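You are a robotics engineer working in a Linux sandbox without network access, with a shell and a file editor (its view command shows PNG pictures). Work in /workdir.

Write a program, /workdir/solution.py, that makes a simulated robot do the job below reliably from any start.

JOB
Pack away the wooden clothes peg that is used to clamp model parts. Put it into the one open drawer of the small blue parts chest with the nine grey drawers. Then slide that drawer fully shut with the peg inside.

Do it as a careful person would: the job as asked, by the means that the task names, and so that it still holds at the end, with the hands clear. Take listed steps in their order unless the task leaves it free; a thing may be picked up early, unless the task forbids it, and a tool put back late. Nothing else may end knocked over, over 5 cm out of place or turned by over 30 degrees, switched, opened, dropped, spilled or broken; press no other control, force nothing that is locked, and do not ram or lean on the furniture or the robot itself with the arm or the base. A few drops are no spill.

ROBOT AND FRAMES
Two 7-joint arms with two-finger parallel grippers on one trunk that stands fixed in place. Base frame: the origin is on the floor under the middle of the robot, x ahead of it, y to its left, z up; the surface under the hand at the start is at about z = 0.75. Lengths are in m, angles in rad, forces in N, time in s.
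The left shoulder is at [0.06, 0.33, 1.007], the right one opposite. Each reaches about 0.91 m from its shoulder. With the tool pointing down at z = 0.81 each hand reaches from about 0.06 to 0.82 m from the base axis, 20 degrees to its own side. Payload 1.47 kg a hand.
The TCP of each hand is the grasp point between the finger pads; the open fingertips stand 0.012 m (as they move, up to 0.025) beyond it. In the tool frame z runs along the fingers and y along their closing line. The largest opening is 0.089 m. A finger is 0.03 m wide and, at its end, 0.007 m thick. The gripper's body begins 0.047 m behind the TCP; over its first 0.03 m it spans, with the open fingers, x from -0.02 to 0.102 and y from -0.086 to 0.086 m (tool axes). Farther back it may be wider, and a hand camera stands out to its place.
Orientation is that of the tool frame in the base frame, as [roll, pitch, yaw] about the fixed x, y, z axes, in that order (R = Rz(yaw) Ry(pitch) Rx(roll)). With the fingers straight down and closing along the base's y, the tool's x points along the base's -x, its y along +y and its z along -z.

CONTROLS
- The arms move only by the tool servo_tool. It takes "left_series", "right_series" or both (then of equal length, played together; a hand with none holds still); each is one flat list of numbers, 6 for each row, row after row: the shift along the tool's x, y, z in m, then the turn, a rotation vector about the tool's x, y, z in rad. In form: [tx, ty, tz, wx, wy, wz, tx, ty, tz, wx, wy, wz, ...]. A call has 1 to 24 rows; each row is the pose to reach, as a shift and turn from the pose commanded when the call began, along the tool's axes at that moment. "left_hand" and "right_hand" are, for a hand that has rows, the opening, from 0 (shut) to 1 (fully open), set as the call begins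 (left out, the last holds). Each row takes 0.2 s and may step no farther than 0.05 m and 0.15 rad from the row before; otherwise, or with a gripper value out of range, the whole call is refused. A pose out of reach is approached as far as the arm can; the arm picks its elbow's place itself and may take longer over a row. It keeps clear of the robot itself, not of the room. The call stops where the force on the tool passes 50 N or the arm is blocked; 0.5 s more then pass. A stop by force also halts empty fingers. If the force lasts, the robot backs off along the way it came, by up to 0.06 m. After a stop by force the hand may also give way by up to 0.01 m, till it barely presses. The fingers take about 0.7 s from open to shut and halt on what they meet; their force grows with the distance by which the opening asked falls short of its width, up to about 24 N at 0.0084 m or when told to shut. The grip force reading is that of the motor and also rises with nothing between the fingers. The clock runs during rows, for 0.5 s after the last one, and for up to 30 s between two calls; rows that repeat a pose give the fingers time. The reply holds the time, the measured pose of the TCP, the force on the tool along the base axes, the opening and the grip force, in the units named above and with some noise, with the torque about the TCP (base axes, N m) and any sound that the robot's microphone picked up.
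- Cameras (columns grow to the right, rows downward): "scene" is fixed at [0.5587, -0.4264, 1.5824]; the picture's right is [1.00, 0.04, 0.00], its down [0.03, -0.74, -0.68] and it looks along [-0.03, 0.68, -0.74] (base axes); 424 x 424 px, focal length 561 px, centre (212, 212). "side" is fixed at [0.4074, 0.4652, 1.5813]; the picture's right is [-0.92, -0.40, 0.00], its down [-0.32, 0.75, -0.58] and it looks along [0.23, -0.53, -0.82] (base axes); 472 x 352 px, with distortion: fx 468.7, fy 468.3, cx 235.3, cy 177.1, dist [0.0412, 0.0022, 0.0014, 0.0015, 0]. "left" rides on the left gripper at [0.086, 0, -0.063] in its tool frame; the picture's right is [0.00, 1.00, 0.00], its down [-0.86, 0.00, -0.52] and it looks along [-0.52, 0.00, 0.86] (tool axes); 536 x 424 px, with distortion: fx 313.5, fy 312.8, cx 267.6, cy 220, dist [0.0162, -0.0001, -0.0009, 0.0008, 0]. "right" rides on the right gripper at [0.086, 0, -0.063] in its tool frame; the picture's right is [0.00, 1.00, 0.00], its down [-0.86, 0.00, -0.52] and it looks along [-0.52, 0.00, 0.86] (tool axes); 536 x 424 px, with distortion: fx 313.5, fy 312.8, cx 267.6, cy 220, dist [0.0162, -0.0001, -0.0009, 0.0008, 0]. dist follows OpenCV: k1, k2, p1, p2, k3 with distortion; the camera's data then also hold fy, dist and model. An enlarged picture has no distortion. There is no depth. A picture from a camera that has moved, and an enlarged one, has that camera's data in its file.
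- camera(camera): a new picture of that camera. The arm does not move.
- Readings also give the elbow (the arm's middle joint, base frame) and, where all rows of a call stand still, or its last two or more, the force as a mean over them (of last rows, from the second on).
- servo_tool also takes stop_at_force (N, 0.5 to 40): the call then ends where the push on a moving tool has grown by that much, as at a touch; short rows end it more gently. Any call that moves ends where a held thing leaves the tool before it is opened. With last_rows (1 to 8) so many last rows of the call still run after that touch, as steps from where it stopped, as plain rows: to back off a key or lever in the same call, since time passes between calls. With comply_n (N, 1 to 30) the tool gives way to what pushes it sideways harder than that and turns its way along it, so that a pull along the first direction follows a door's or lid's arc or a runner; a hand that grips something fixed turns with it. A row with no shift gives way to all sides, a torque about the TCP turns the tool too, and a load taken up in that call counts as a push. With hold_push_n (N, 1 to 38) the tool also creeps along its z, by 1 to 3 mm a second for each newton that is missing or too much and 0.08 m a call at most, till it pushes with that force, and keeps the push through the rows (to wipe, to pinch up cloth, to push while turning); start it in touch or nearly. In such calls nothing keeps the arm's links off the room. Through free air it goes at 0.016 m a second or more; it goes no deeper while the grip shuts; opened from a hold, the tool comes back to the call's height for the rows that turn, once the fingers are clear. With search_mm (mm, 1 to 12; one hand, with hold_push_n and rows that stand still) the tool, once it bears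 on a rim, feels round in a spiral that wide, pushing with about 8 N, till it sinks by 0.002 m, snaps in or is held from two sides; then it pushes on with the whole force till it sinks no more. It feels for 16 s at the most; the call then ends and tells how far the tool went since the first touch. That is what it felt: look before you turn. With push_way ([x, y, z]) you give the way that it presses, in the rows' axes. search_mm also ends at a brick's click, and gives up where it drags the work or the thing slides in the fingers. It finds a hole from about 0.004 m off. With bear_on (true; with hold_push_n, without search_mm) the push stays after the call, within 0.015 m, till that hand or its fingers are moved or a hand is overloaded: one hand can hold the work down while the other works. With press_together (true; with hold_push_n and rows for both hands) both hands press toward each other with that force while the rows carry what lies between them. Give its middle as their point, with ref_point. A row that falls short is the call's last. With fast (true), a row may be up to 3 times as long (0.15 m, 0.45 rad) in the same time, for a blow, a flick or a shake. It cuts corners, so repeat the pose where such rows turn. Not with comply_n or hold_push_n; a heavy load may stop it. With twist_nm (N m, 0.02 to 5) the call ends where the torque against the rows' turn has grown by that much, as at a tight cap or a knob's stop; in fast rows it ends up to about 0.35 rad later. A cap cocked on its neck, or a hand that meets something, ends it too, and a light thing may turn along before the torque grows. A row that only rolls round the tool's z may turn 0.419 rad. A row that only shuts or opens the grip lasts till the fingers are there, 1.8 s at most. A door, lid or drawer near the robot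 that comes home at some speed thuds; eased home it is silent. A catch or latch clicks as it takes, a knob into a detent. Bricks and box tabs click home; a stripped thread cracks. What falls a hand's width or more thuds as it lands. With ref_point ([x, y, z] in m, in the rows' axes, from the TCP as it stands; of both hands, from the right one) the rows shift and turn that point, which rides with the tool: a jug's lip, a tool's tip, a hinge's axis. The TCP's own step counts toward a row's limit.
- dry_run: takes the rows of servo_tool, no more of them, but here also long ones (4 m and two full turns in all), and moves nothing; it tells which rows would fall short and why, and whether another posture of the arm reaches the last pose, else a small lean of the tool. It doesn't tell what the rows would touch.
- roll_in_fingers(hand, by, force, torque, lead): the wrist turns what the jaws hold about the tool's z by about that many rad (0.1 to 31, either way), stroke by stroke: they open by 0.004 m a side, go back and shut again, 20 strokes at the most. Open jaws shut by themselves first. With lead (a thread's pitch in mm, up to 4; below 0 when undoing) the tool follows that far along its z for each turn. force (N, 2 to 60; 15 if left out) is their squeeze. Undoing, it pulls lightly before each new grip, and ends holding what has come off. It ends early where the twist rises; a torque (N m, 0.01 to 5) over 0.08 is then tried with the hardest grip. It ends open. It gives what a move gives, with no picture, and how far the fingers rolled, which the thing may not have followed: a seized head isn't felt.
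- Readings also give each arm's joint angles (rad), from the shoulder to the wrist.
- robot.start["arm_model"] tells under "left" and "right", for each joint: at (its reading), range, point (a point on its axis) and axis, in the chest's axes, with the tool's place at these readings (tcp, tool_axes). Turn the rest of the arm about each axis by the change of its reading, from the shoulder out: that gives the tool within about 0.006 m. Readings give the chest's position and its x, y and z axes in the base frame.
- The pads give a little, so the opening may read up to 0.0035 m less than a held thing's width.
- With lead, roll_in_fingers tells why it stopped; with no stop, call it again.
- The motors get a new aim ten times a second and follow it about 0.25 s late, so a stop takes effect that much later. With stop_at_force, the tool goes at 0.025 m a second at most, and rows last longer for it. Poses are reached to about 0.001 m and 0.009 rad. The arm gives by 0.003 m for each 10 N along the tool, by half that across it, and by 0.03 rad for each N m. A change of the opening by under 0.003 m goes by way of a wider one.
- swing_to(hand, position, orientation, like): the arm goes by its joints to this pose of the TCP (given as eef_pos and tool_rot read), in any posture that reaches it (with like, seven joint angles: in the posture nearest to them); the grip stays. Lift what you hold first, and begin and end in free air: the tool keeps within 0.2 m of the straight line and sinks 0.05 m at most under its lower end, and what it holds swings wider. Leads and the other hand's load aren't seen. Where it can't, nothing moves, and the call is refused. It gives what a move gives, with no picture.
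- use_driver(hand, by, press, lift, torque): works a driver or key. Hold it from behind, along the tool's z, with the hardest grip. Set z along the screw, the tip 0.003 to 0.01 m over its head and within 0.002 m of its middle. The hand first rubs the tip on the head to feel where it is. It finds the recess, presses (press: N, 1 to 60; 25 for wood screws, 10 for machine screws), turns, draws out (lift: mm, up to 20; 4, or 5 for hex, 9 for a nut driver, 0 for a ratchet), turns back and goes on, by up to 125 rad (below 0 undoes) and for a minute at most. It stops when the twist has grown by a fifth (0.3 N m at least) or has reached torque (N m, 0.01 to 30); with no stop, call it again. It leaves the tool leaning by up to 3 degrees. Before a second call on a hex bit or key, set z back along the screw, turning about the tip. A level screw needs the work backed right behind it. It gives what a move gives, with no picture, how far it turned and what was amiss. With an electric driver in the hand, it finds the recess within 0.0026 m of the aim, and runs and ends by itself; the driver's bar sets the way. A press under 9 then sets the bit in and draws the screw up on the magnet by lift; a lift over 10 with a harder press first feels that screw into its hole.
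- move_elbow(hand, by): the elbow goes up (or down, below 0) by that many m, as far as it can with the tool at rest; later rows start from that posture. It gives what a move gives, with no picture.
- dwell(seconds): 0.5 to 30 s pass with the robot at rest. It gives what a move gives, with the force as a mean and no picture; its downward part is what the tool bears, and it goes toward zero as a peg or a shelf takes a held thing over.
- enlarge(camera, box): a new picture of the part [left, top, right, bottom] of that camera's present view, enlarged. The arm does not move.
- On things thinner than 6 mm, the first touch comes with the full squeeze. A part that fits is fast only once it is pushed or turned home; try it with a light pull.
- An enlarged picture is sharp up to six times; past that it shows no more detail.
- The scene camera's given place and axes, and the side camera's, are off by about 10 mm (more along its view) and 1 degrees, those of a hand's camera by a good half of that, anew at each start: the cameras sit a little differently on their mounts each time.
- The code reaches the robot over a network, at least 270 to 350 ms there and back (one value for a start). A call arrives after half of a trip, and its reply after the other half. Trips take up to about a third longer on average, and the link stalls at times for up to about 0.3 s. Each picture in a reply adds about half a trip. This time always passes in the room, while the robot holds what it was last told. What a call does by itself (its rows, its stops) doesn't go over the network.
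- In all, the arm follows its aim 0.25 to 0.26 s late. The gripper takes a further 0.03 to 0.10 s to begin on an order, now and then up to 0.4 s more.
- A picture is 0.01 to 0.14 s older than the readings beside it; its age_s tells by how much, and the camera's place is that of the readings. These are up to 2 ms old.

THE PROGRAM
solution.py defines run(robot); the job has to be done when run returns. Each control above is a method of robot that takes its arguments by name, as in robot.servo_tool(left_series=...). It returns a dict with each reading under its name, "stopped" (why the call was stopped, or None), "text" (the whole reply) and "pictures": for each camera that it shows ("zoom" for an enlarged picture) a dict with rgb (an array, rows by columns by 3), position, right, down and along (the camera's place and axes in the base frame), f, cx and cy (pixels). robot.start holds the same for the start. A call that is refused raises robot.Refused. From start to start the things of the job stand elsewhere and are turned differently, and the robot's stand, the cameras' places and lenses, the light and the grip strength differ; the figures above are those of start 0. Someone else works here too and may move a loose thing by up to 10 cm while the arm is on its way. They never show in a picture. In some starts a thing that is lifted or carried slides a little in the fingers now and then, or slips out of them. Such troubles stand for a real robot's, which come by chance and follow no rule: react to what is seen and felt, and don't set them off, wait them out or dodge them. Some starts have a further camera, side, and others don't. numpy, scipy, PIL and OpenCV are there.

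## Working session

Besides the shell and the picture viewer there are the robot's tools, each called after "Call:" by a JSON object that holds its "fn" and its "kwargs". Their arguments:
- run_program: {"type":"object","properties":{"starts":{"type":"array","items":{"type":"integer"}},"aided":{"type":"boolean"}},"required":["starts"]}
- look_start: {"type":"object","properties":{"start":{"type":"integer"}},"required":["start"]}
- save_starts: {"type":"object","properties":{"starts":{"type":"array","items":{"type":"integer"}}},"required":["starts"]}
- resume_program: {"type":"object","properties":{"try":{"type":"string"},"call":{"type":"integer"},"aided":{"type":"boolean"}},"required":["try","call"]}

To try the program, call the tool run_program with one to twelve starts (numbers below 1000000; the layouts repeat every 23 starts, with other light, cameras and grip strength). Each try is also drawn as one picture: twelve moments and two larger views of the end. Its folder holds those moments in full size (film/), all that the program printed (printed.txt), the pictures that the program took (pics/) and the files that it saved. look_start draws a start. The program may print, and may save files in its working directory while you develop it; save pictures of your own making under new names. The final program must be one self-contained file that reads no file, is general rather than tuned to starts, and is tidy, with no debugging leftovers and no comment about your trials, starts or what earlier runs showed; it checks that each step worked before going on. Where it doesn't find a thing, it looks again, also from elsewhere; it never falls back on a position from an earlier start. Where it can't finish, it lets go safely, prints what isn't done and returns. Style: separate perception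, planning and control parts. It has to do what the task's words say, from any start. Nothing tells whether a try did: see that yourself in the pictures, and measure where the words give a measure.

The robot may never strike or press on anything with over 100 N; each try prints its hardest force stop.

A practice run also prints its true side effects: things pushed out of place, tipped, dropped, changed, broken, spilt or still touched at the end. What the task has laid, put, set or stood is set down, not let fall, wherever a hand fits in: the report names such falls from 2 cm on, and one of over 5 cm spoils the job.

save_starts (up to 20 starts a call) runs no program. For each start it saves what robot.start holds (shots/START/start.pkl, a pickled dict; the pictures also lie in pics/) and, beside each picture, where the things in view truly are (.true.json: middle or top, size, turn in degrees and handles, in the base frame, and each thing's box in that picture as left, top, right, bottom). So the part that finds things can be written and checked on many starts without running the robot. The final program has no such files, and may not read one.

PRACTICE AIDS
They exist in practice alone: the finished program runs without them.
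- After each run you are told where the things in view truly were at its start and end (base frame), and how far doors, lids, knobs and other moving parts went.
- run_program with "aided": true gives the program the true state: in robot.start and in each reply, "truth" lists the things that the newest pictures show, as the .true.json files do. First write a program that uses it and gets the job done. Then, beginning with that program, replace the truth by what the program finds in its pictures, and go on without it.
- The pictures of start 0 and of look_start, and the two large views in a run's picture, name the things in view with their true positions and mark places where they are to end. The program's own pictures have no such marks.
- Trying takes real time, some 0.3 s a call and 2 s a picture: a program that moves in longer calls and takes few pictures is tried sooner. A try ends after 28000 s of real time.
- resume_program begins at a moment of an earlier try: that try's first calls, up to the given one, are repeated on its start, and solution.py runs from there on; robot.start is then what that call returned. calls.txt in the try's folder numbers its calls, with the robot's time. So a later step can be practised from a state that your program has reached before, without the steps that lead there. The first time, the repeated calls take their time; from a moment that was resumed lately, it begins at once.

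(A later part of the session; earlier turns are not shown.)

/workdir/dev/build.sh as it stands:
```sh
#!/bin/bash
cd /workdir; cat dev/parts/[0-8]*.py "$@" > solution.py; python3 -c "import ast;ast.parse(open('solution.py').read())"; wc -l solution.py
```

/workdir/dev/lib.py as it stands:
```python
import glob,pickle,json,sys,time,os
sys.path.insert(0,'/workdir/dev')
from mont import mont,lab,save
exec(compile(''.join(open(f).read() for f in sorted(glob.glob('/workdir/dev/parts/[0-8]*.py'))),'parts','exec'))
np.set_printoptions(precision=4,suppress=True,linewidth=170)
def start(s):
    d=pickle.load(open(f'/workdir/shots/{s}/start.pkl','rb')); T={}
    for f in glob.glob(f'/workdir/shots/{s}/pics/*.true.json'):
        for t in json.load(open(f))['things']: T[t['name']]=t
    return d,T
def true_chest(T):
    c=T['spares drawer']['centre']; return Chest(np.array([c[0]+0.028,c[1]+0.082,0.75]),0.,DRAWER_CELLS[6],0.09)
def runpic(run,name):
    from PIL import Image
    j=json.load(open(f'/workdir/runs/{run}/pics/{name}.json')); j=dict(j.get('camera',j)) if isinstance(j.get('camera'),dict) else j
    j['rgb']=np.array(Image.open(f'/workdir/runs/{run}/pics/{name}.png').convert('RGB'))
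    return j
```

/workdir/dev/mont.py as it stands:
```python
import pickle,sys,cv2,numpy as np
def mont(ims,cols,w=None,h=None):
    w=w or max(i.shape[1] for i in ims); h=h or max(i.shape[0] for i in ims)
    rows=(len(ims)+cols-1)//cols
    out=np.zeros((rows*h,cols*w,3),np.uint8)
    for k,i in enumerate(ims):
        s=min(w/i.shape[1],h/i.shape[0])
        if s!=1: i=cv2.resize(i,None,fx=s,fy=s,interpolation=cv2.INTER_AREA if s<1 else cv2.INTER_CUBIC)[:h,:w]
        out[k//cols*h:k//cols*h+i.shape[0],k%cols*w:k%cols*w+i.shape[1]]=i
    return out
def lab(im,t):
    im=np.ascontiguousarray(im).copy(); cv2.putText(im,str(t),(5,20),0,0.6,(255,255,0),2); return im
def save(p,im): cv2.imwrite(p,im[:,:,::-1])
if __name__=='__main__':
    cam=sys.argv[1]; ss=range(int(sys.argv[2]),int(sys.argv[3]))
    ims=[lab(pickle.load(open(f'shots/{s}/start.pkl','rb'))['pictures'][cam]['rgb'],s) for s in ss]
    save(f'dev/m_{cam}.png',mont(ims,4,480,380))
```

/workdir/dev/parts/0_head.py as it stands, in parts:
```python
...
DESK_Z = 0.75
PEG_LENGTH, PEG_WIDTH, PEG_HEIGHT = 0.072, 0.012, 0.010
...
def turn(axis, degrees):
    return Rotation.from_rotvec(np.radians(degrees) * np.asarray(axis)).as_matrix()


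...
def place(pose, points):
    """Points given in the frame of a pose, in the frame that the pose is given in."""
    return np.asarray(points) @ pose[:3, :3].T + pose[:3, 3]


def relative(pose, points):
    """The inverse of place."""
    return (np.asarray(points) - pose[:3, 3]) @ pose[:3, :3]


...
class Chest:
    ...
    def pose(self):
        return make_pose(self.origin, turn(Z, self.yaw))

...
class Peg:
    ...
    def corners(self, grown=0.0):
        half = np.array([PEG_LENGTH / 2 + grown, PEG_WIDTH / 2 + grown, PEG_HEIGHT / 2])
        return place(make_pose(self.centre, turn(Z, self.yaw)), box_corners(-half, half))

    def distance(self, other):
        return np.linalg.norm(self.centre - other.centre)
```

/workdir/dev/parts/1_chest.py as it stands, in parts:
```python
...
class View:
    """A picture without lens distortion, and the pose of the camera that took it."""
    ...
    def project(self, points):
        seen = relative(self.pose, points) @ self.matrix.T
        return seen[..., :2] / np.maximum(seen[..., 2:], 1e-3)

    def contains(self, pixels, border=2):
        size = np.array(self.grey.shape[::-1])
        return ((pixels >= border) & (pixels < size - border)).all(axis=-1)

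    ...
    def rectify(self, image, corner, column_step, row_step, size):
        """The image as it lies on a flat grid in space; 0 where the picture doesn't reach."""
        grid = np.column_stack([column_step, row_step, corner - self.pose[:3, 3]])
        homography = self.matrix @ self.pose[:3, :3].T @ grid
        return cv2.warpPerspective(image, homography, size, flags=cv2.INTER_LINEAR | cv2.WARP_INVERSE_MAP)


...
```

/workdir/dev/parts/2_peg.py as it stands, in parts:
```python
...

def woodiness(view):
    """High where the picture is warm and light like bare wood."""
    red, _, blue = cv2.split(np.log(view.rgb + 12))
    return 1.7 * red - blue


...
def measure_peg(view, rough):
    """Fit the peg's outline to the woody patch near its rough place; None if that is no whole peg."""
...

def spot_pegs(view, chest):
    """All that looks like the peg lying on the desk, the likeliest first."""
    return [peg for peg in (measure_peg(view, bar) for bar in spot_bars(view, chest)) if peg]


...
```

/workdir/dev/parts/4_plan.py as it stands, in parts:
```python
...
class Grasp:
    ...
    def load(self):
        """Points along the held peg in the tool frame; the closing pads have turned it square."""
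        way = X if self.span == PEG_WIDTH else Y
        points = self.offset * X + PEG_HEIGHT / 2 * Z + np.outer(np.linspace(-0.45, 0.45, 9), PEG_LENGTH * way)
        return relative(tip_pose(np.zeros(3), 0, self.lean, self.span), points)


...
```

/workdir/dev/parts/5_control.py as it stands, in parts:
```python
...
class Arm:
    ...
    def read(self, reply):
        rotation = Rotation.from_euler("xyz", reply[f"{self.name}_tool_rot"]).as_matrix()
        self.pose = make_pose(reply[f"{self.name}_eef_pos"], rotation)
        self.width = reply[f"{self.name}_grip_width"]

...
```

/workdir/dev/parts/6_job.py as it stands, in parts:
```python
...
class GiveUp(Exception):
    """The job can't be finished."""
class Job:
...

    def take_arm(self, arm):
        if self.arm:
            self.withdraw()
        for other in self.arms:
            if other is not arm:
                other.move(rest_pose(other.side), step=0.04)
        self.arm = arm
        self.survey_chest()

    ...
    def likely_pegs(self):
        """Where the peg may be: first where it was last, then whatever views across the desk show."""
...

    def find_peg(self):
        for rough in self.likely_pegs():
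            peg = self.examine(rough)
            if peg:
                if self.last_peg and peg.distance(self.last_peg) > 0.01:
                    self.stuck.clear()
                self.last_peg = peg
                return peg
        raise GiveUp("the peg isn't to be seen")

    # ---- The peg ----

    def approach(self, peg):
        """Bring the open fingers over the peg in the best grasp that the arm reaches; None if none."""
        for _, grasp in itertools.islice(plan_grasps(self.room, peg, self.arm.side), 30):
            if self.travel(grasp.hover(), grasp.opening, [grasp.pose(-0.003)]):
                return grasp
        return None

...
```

```bash
cd /workdir; python3 - <<'E'
import pickle
d=pickle.load(open('runs/007_start2/log.pkl','rb'))
for e in d: print(e['tag'],e['cam'],list(e['read'].keys())[:3] if isinstance(e['read'],dict) else type(e['read']),type(e['reply']), [t['centre'] for t in e['reply'].get('truth',[]) if t['name']=='clothes peg'] if isinstance(e['reply'],dict) else '')
c=pickle.load(open('dev/cal007.pkl','rb')); print(c[0])
E
```

```text
survey0 right ['stopped', 'text', 'clock'] <class 'dict'> [[0.307, 0.1, 0.755]]
survey1 right ['stopped', 'text', 'clock'] <class 'dict'> [[0.307, 0.1, 0.755]]
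survey2 right ['stopped', 'text', 'clock'] <class 'dict'> [[0.307, 0.1, 0.755]]
survey3 right ['stopped', 'text', 'clock'] <class 'dict'> [[0.307, 0.1, 0.755]]
over right ['stopped', 'text', 'clock'] <class 'dict'> [[0.307, 0.1, 0.755]]
find right ['stopped', 'text', 'clock'] <class 'dict'> [[0.307, 0.1, 0.755]]
pre right ['stopped', 'text', 'clock'] <class 'dict'> [[0.307, 0.1, 0.755]]
gripped right ['stopped', 'text', 'clock'] <class 'dict'> [[0.308, 0.1, 0.755]]
lifted right ['stopped', 'text', 'clock'] <class 'dict'> [[0.306, 0.101, 0.866]]
staged right ['stopped', 'text', 'clock'] <class 'dict'> [[0.604, -0.037, 0.93]]
above right ['stopped', 'text', 'clock'] <class 'dict'> [[0.805, -0.036, 0.925]]
in right ['stopped', 'text', 'clock'] <class 'dict'> [[0.805, -0.035, 0.875]]
down right ['stopped', 'text', 'clock'] <class 'dict'> [[0.804, -0.035, 0.868]]
open right ['stopped', 'text', 'clock'] <class 'dict'> [[0.804, -0.035, 0.868]]
out right ['stopped', 'text', 'clock'] <class 'dict'> [[0.804, -0.035, 0.868]]
back right ['stopped', 'text', 'clock'] <class 'dict'> [[0.804, -0.035, 0.868]]
nearly right ['stopped', 'text', 'clock'] <class 'dict'> [[0.876, -0.035, 0.868]]
shut right ['stopped', 'text', 'clock'] <class 'dict'> [[0.893, -0.035, 0.868]]
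(2, {'origin': array([0.85183041, 0.04414031, 0.74966118]), 'yaw': np.float64(-0.24331705887809746), 'cell': (-0.082, 0.131), 'pull': np.float64(0.0895)}, array([-1.73539548e-03,  7.81314210e-05, -3.58373328e-03,  1.17831235e-02,
        1.24196256e-03,  1.03384529e-03]))
```

```bash
cd /workdir; cat > dev/dataset.py <<'E'
"""items: (name, picture, mount, chest, true Peg or None, kind)"""
from lib import *
import re
def tp(t): return Peg(np.array(t['centre'],float),t['yaw'])
def items(shots=True):
    if shots:
      for s in range(40):
        d,T=start(s)
        for c in ('left','right'):
            yield f'shot{s}{c[0]}',d['pictures'][c],np.zeros(6),true_chest(T),tp(T['clothes peg']),'start'
    for s,ch,m in pickle.load(open('/workdir/dev/cal007.pkl','rb')):
        for e in pickle.load(open(f'/workdir/runs/007_start{s}/log.pkl','rb')):
            t=[t for t in e['reply'].get('truth',[]) if t['name']=='clothes peg']
            if e['tag'] in('over','find','pre') and t: yield f'007_{s}_{e["tag"]}',e['pic'],m,Chest(**ch),tp(t[0]),'hover' if e['tag']=='pre' else 'desk'
    for s in (4,9,17,10):
        run=f'011_start{s}'; fs=[os.path.basename(f)[:-4] for f in sorted(glob.glob(f'/workdir/runs/{run}/pics/*.png')) if '/000_' not in f]
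        L=[l for l in open(f'/workdir/runs/{run}/trace.txt') if re.match(r'\s+#\d+ pic',l)]
        ch=true_chest(start(s)[1])
        for f,l in zip(fs,L):
            g=re.search(r'true peg (\[.*?\]) (\S+)',l)
            if not g: continue
            c=np.array(eval(g.group(1))); p=runpic(run,f)
            if c[2]>0.76: continue
            dist=np.linalg.norm(c-p['position'])
            yield f'{run}_{f}',p,np.load(f'/workdir/runs/{run}/mount_{f[4:]}.npy'),ch,Peg(c,float(g.group(2))),'hover' if dist<0.19 else 'desk'
    for lk in sorted(glob.glob('/workdir/runs/*/looks.pkl')):
        run=lk.split('/')[-2]; fs=[os.path.basename(f)[:-4] for f in sorted(glob.glob(f'/workdir/runs/{run}/pics/*.png')) if '/000_' not in f]
        L=pickle.load(open(lk,'rb'))
        if len(fs)!=len(L): continue
        for f,e in zip(fs,L):
            if e['truth'] is None or e['truth']['centre'][2]>0.76 or e['mount'] is None or not e['mount'].any(): continue
            p=runpic(run,f); dist=np.linalg.norm(np.array(e['truth']['centre'])-p['position'])
            yield f'{run}_{f}',p,e['mount'],Chest(**e['chest']),tp(e['truth']),'hover' if dist<0.19 else 'desk'
def visible(v,peg):
    px=v.project(peg.corners())
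    return v.contains(px).all() and relative(v.pose,peg.centre)[2]>0
def yawerr(a,b): return (a-b+90)%180-90
E
cat > dev/evalpeg.py <<'E'
from dataset import *
import multiprocessing as mp
def one(it):
    n,p,m,ch,t,k=it; v=View(p,m)
    if not visible(v,t): 
        return n,k,'hidden',(len(spot_pegs(v,ch)) if k!='hover' else 0),None
    if k=='hover': r=measure_peg(v,t); others=0
    else:
        ps=spot_pegs(v,ch); near=[q for q in ps if q.distance(t)<0.03]; r=near[0] if near else None; others=len(ps)-len(near)
    return n,k,'miss' if r is None else 'ok',others,None if r is None else np.r_[(r.centre-t.centre)@t.axis*1e3,(r.centre-t.centre)@np.cross(Z,t.axis)*1e3,yawerr(r.yaw,t.yaw),np.linalg.norm(t.centre-v.pose[:3,3])]
if __name__=='__main__':
    cv2.setNumThreads(1)
    R=mp.Pool(2).map(one,list(items('-s' not in sys.argv)))
    for k in ('start','desk','hover'):
        r=[x for x in R if x[1]==k]
        if not r: continue
        e=np.array([x[4] for x in r if x[2]=='ok'])
        print(k,'ok',len(e),'miss',[x[0] for x in r if x[2]=='miss'],'\n  false',[(x[0],x[3]) for x in r if x[3]])
        if k!='start':
            e=e[e[:,3]<0.36]; print('  near: rms',np.sqrt((e**2).mean(0))[:3],'max',abs(e).max(0)[:3]); print('  big',[(x[0],x[4].round(1).tolist()) for x in r if x[2]=='ok' and x[4][3]<0.36 and abs(x[4][:2]).max()>3.5])
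E
time python3 dev/evalpeg.py
```

```text
start ok 69 miss ['shot5r', 'shot15l', 'shot16l', 'shot17r'] 
  false []
desk ok 45 miss ['011_start10_023_left', '011_start10_034_left'] 
  false [('007_19_over', 1), ('007_19_find', 1), ('011_start4_009_left', 1)]
  near: rms [0.6954 0.9617 0.6002] max [1.5995 2.2313 1.3219]
  big []
hover ok 11 miss ['011_start9_079_right', '011_start9_095_right'] 
  false []
  near: rms [2.6158 0.8144 0.2239] max [5.6252 1.3188 0.4991]
  big [('007_2_pre', [4.7, 1.2, -0.1, 0.1]), ('007_11_pre', [5.6, 1.3, -0.5, 0.1])]
real	1m6.721s
user	2m5.413s
sys	0m3.156s
```

```bash
cd /workdir; cat > dev/t.py <<'E'
from dataset import *
ims=[]
for n,p,m,ch,t,k in items(False):
    if k=='hover':
        v=View(p,m); im=v.rgb.astype(np.uint8).copy()
        for q,col in ((t,(0,255,0)),(measure_peg(v,t),(255,0,0))):
            if q: cv2.polylines(im,[cv2.convexHull(v.project(q.corners()).round().astype(np.int32))],True,col,1)
        ims.append(lab(im,n))
print(len(ims))
save('/workdir/dev/a.png',mont(ims[:16],4,402,318))
E
python3 dev/t.py
```

```text
16
```

View /workdir/dev/a.png

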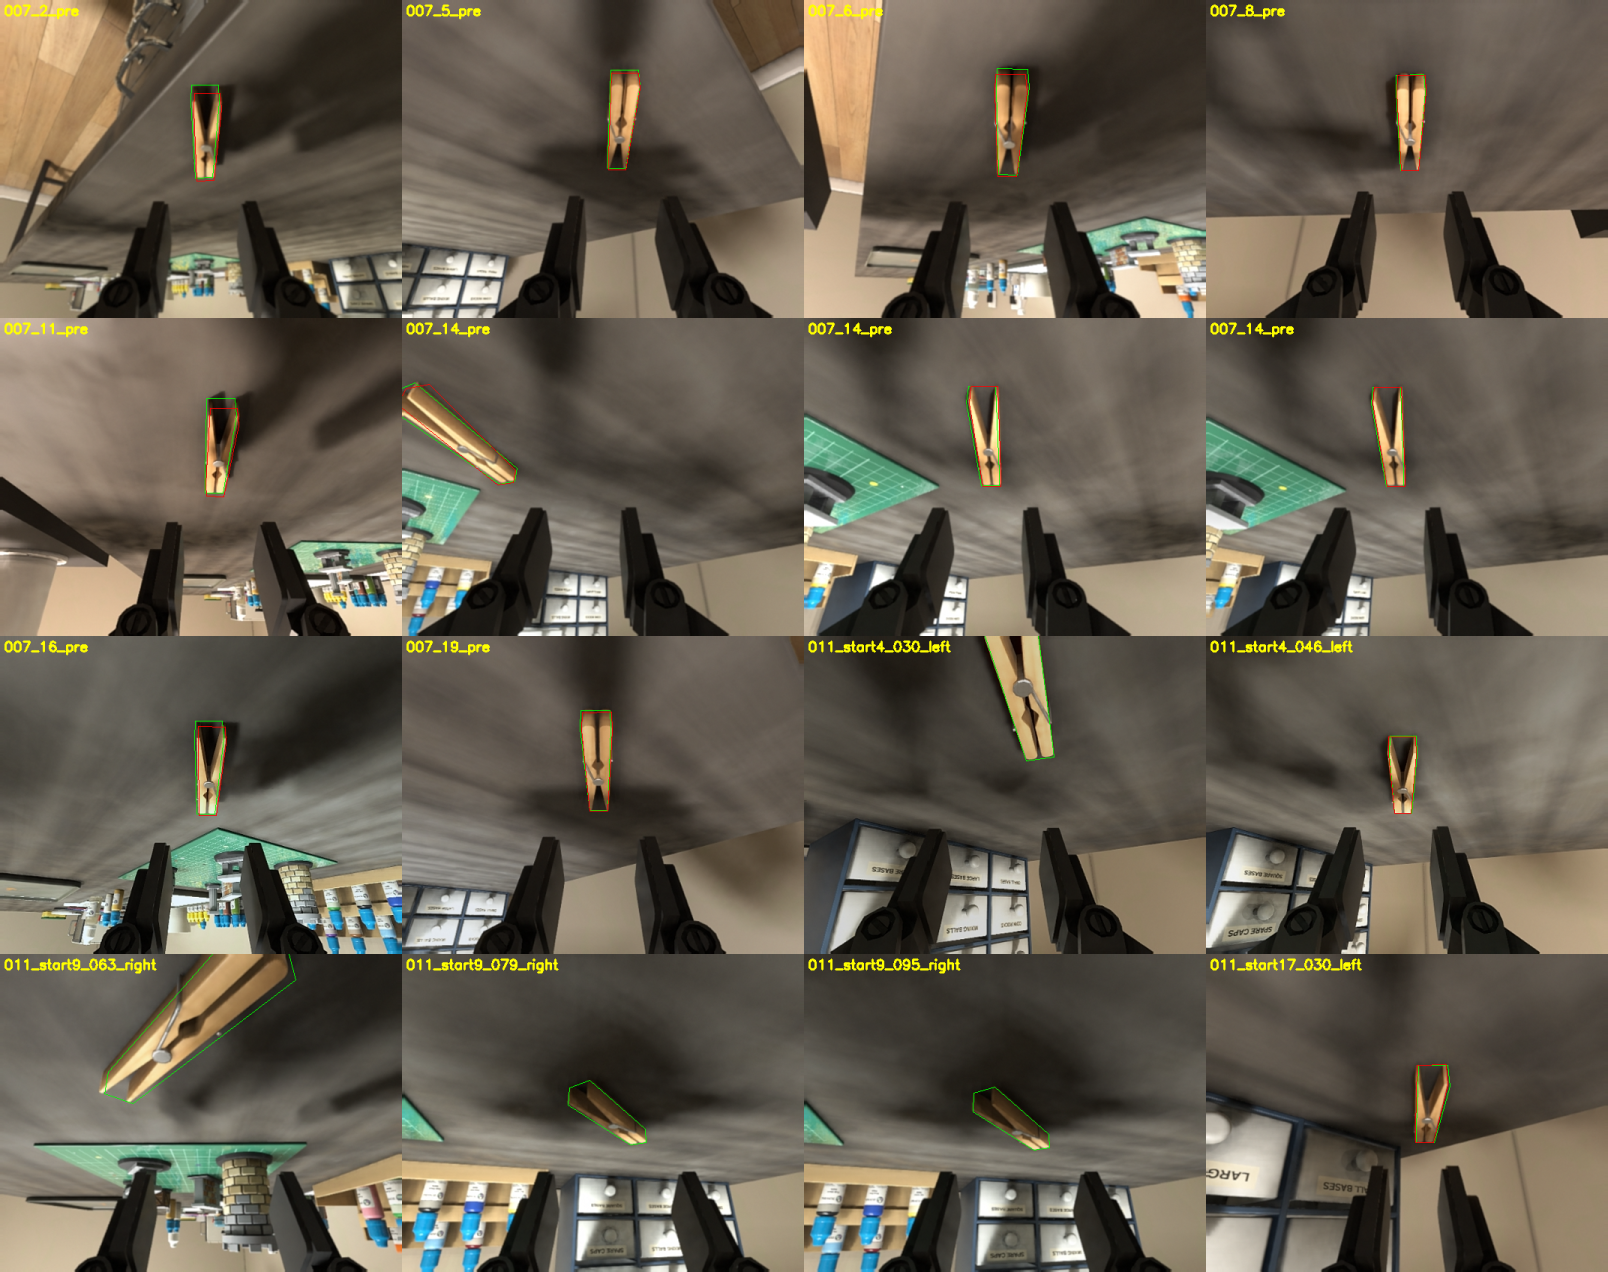

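```bash
cd /workdir; python3 - <<'E'
s=open('dev/parts/2_peg.py').read()
a=s.index('def woodiness'); b=s.index('def spot_pegs')
new='''WOOD_CUES = (0.7, 0.0)  # the weight of lightness beside warmth: for a peg in glare, for one in shadow


def woodiness(view, cue):
    """High where the picture is warm and light like bare wood."""
    red, _, blue = cv2.split(np.log(view.rgb + 12))
    return cv2.GaussianBlur(red - blue + cue * red, (0, 0), 0.8)


def broad_part(image, view, distance):
    """The image without those of its peaks that are as narrow as the peg at this distance."""
    size = 2 * round(0.011 * view.matrix[0, 0] / distance) + 1
    return cv2.morphologyEx(image, cv2.MORPH_OPEN, cv2.getStructuringElement(cv2.MORPH_ELLIPSE, (size, size)))


def spot_bars(view, chest):
    """Bars of the peg's size before the chest that are woodier than all around them, plainest first."""
    step, count = 0.002, 600
    wood, middle = woodiness(view, WOOD_CUES[0]), place(chest.pose, [-0.3, -0.1, PEG_HEIGHT / 2])
    wood -= broad_part(wood, view, view.pose[2, 3] - DESK_Z)
    found = []
    for yaw in range(0, 180, 10):
        along, across = (turn(Z, yaw) * step).T[:2]
        corner = middle - count / 2 * (along + across)
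        cells = cv2.blur(view.rectify(wood, corner, along, across, (count, count)), (11, 5))

        def cell(column, row):
            return np.roll(cells, (-row, -column), axis=(0, 1))

        steps = [cell(third, 0) - cell(third, side) for third in (-12, 0, 12) for side in (-8, 8)]
        steps += [cell(12 * end, 0) - cell(27 * end, 0) for end in (-1, 1)]
        contrast = np.min(steps, axis=0) * np.mean(steps, axis=0).clip(0, 1)
        peaks = (contrast > 0.015) & (contrast >= cv2.dilate(contrast, np.ones((21, 21))))
        found += [(contrast[row, column], Peg(corner + column * along + row * across, yaw))
                  for row, column in np.argwhere(peaks)]
    bars = []
    for _, bar in sorted(found, key=lambda item: -item[0]):
        if relative(chest.pose, bar.centre)[0] < 0 and all(bar.distance(other) > 0.03 for other in bars):
            bars.append(bar)
    return bars


def outline_mask(view, points):
    """The pixels within the outline of these points."""
    hull = cv2.convexHull(view.project(points).clip(-2000, 2000).round().astype(np.int32))
    return cv2.fillConvexPoly(np.zeros(view.grey.shape, np.uint8), hull, 1) > 0


def peg_pixels(view, rough, cue):
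    """The pixels of the narrow woody patch near the peg's rough place."""
    wood = woodiness(view, cue)
    inner, near, around = (outline_mask(view, rough.corners(grown)) for grown in (0.0, 0.012, 0.02))
    if inner.sum() < 60 or not (around & ~near).any():
        return []
    peg_level, desk_level = np.percentile(wood[inner], 80), np.percentile(wood[around & ~near], 60)
    if peg_level - desk_level < 0.15:
        return []
    woody = (wood > 0.45 * peg_level + 0.55 * desk_level).astype(np.uint8)
    floor = cv2.dilate(broad_part(woody, view, view.distance(rough.centre)), np.ones((5, 5)))
    woody = around & (woody > floor)
    _, labels, stats, _ = cv2.connectedComponentsWithStats(woody.astype(np.uint8))
    parts = [label for label in np.unique(labels[inner & woody]) if stats[label, cv2.CC_STAT_AREA] > 0.03 * inner.sum()]
    return np.argwhere(np.isin(labels, parts))[:, ::-1]


def fit_outline(view, rough, pixels):
    """The peg whose outline fits these pixels best: (the worst misfit, peg)."""
    angles = np.linspace(0, 2 * np.pi, 72, endpoint=False)
    ways = np.array([np.cos(angles), np.sin(angles)])
    extents = (pixels @ ways).max(axis=0) + 0.5

    def unpack(values):
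        return Peg(np.r_[values[:2], rough.centre[2]], values[2])

    def misfit(values):
        return (view.project(unpack(values).corners()) @ ways).max(axis=0) - extents

    fit = least_squares(misfit, np.r_[rough.centre[:2], rough.yaw], loss="soft_l1", x_scale=[1e-3, 1e-3, 1])
    return abs(fit.fun).max() * view.distance(rough.centre) / view.matrix[0, 0], unpack(fit.x)


def measure_peg(view, rough):
    """The exact place of a peg that lies near a rough one; None if no whole peg shows there."""
    patches = [peg_pixels(view, rough, cue) for cue in WOOD_CUES]
    fits = [fit_outline(view, rough, pixels) for pixels in patches if len(pixels)]
    misfit, peg = min(fits, key=lambda fit: fit[0], default=(np.inf, None))
    return peg if misfit < 0.0055 else None


'''
open('dev/parts/2_peg.py','w').write(s[:a]+new+s[b:])
s=open('dev/parts/1_chest.py').read()
s=s.replace('''    def contains(self''','''    def distance(self, point):
        return np.linalg.norm(point - self.pose[:3, 3])

    def contains(self''')
open('dev/parts/1_chest.py','w').write(s)
E
time python3 dev/evalpeg.py
```

```text
start ok 68 miss ['shot2r', 'shot16l', 'shot17r', 'shot28r', 'shot29l'] 
  false [('shot7l', 1), ('shot35r', 1)]
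desk ok 47 miss [] 
  false [('007_16_over', 1), ('011_start4_009_left', 1)]
  near: rms [0.7158 0.8688 0.6002] max [1.738  2.2109 1.7239]
  big []
hover ok 13 miss [] 
  false []
  near: rms [1.8931 0.7926 0.4202] max [5.6252 1.4527 0.8065]
  big [('007_11_pre', [5.6, 1.3, -0.5, 0.1])]
real	1m12.104s
user	2m12.441s
sys	0m2.944s
```

```bash
cd /workdir; python3 - <<'E'
s=open('dev/parts/6_job.py').read()
old=s[s.index('    def find_peg(self):'):s.index('    # ---- The peg ----')]
new='''    def find_peg(self):
        """The peg's exact place. The other arm takes over the search where the one at work sees none."""
        for arm in sorted(self.arms, key=lambda arm: arm is not self.arm):
            self.take_arm(arm)
            for peg in filter(None, map(self.examine, self.likely_pegs())):
                if self.last_peg and peg.distance(self.last_peg) > 0.01:
                    self.stuck.clear()
                self.last_peg = peg
                return peg
        raise GiveUp("the peg isn't to be seen")

'''
s=s.replace(old,new)
s=s.replace('''    def take_arm(self, arm):
        if self.arm:
''','''    def take_arm(self, arm):
        if arm is self.arm:
            return
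        if self.arm:
''')
open('dev/parts/6_job.py','w').write(s)
s=open('dev/trace.py').read()
s=s.replace("                x=''\n                if t:","""                J=_JOB[0]; _LOOKS.append(dict(n=s.n,truth=t,mount=J.mount,chest=dict(J.chest.__dict__) if J.chest else None,width=s.last[h+'_grip_width'],all=o.get('truth')))
                _pickle.dump(_LOOKS,open('looks.pkl','wb'))
                x=''
                if t:""")
s=s.replace("_LOG=[]","""_LOG=[]; _LOOKS=[]; _JOB=[]
import pickle as _pickle
_init=Job.__init__
def _i(s,r): _JOB.append(s); _init(s,r)
Job.__init__=_i""")
open('dev/trace.py','w').write(s)
E
dev/build.sh dev/trace.py
```

```text
1211 solution.py
```

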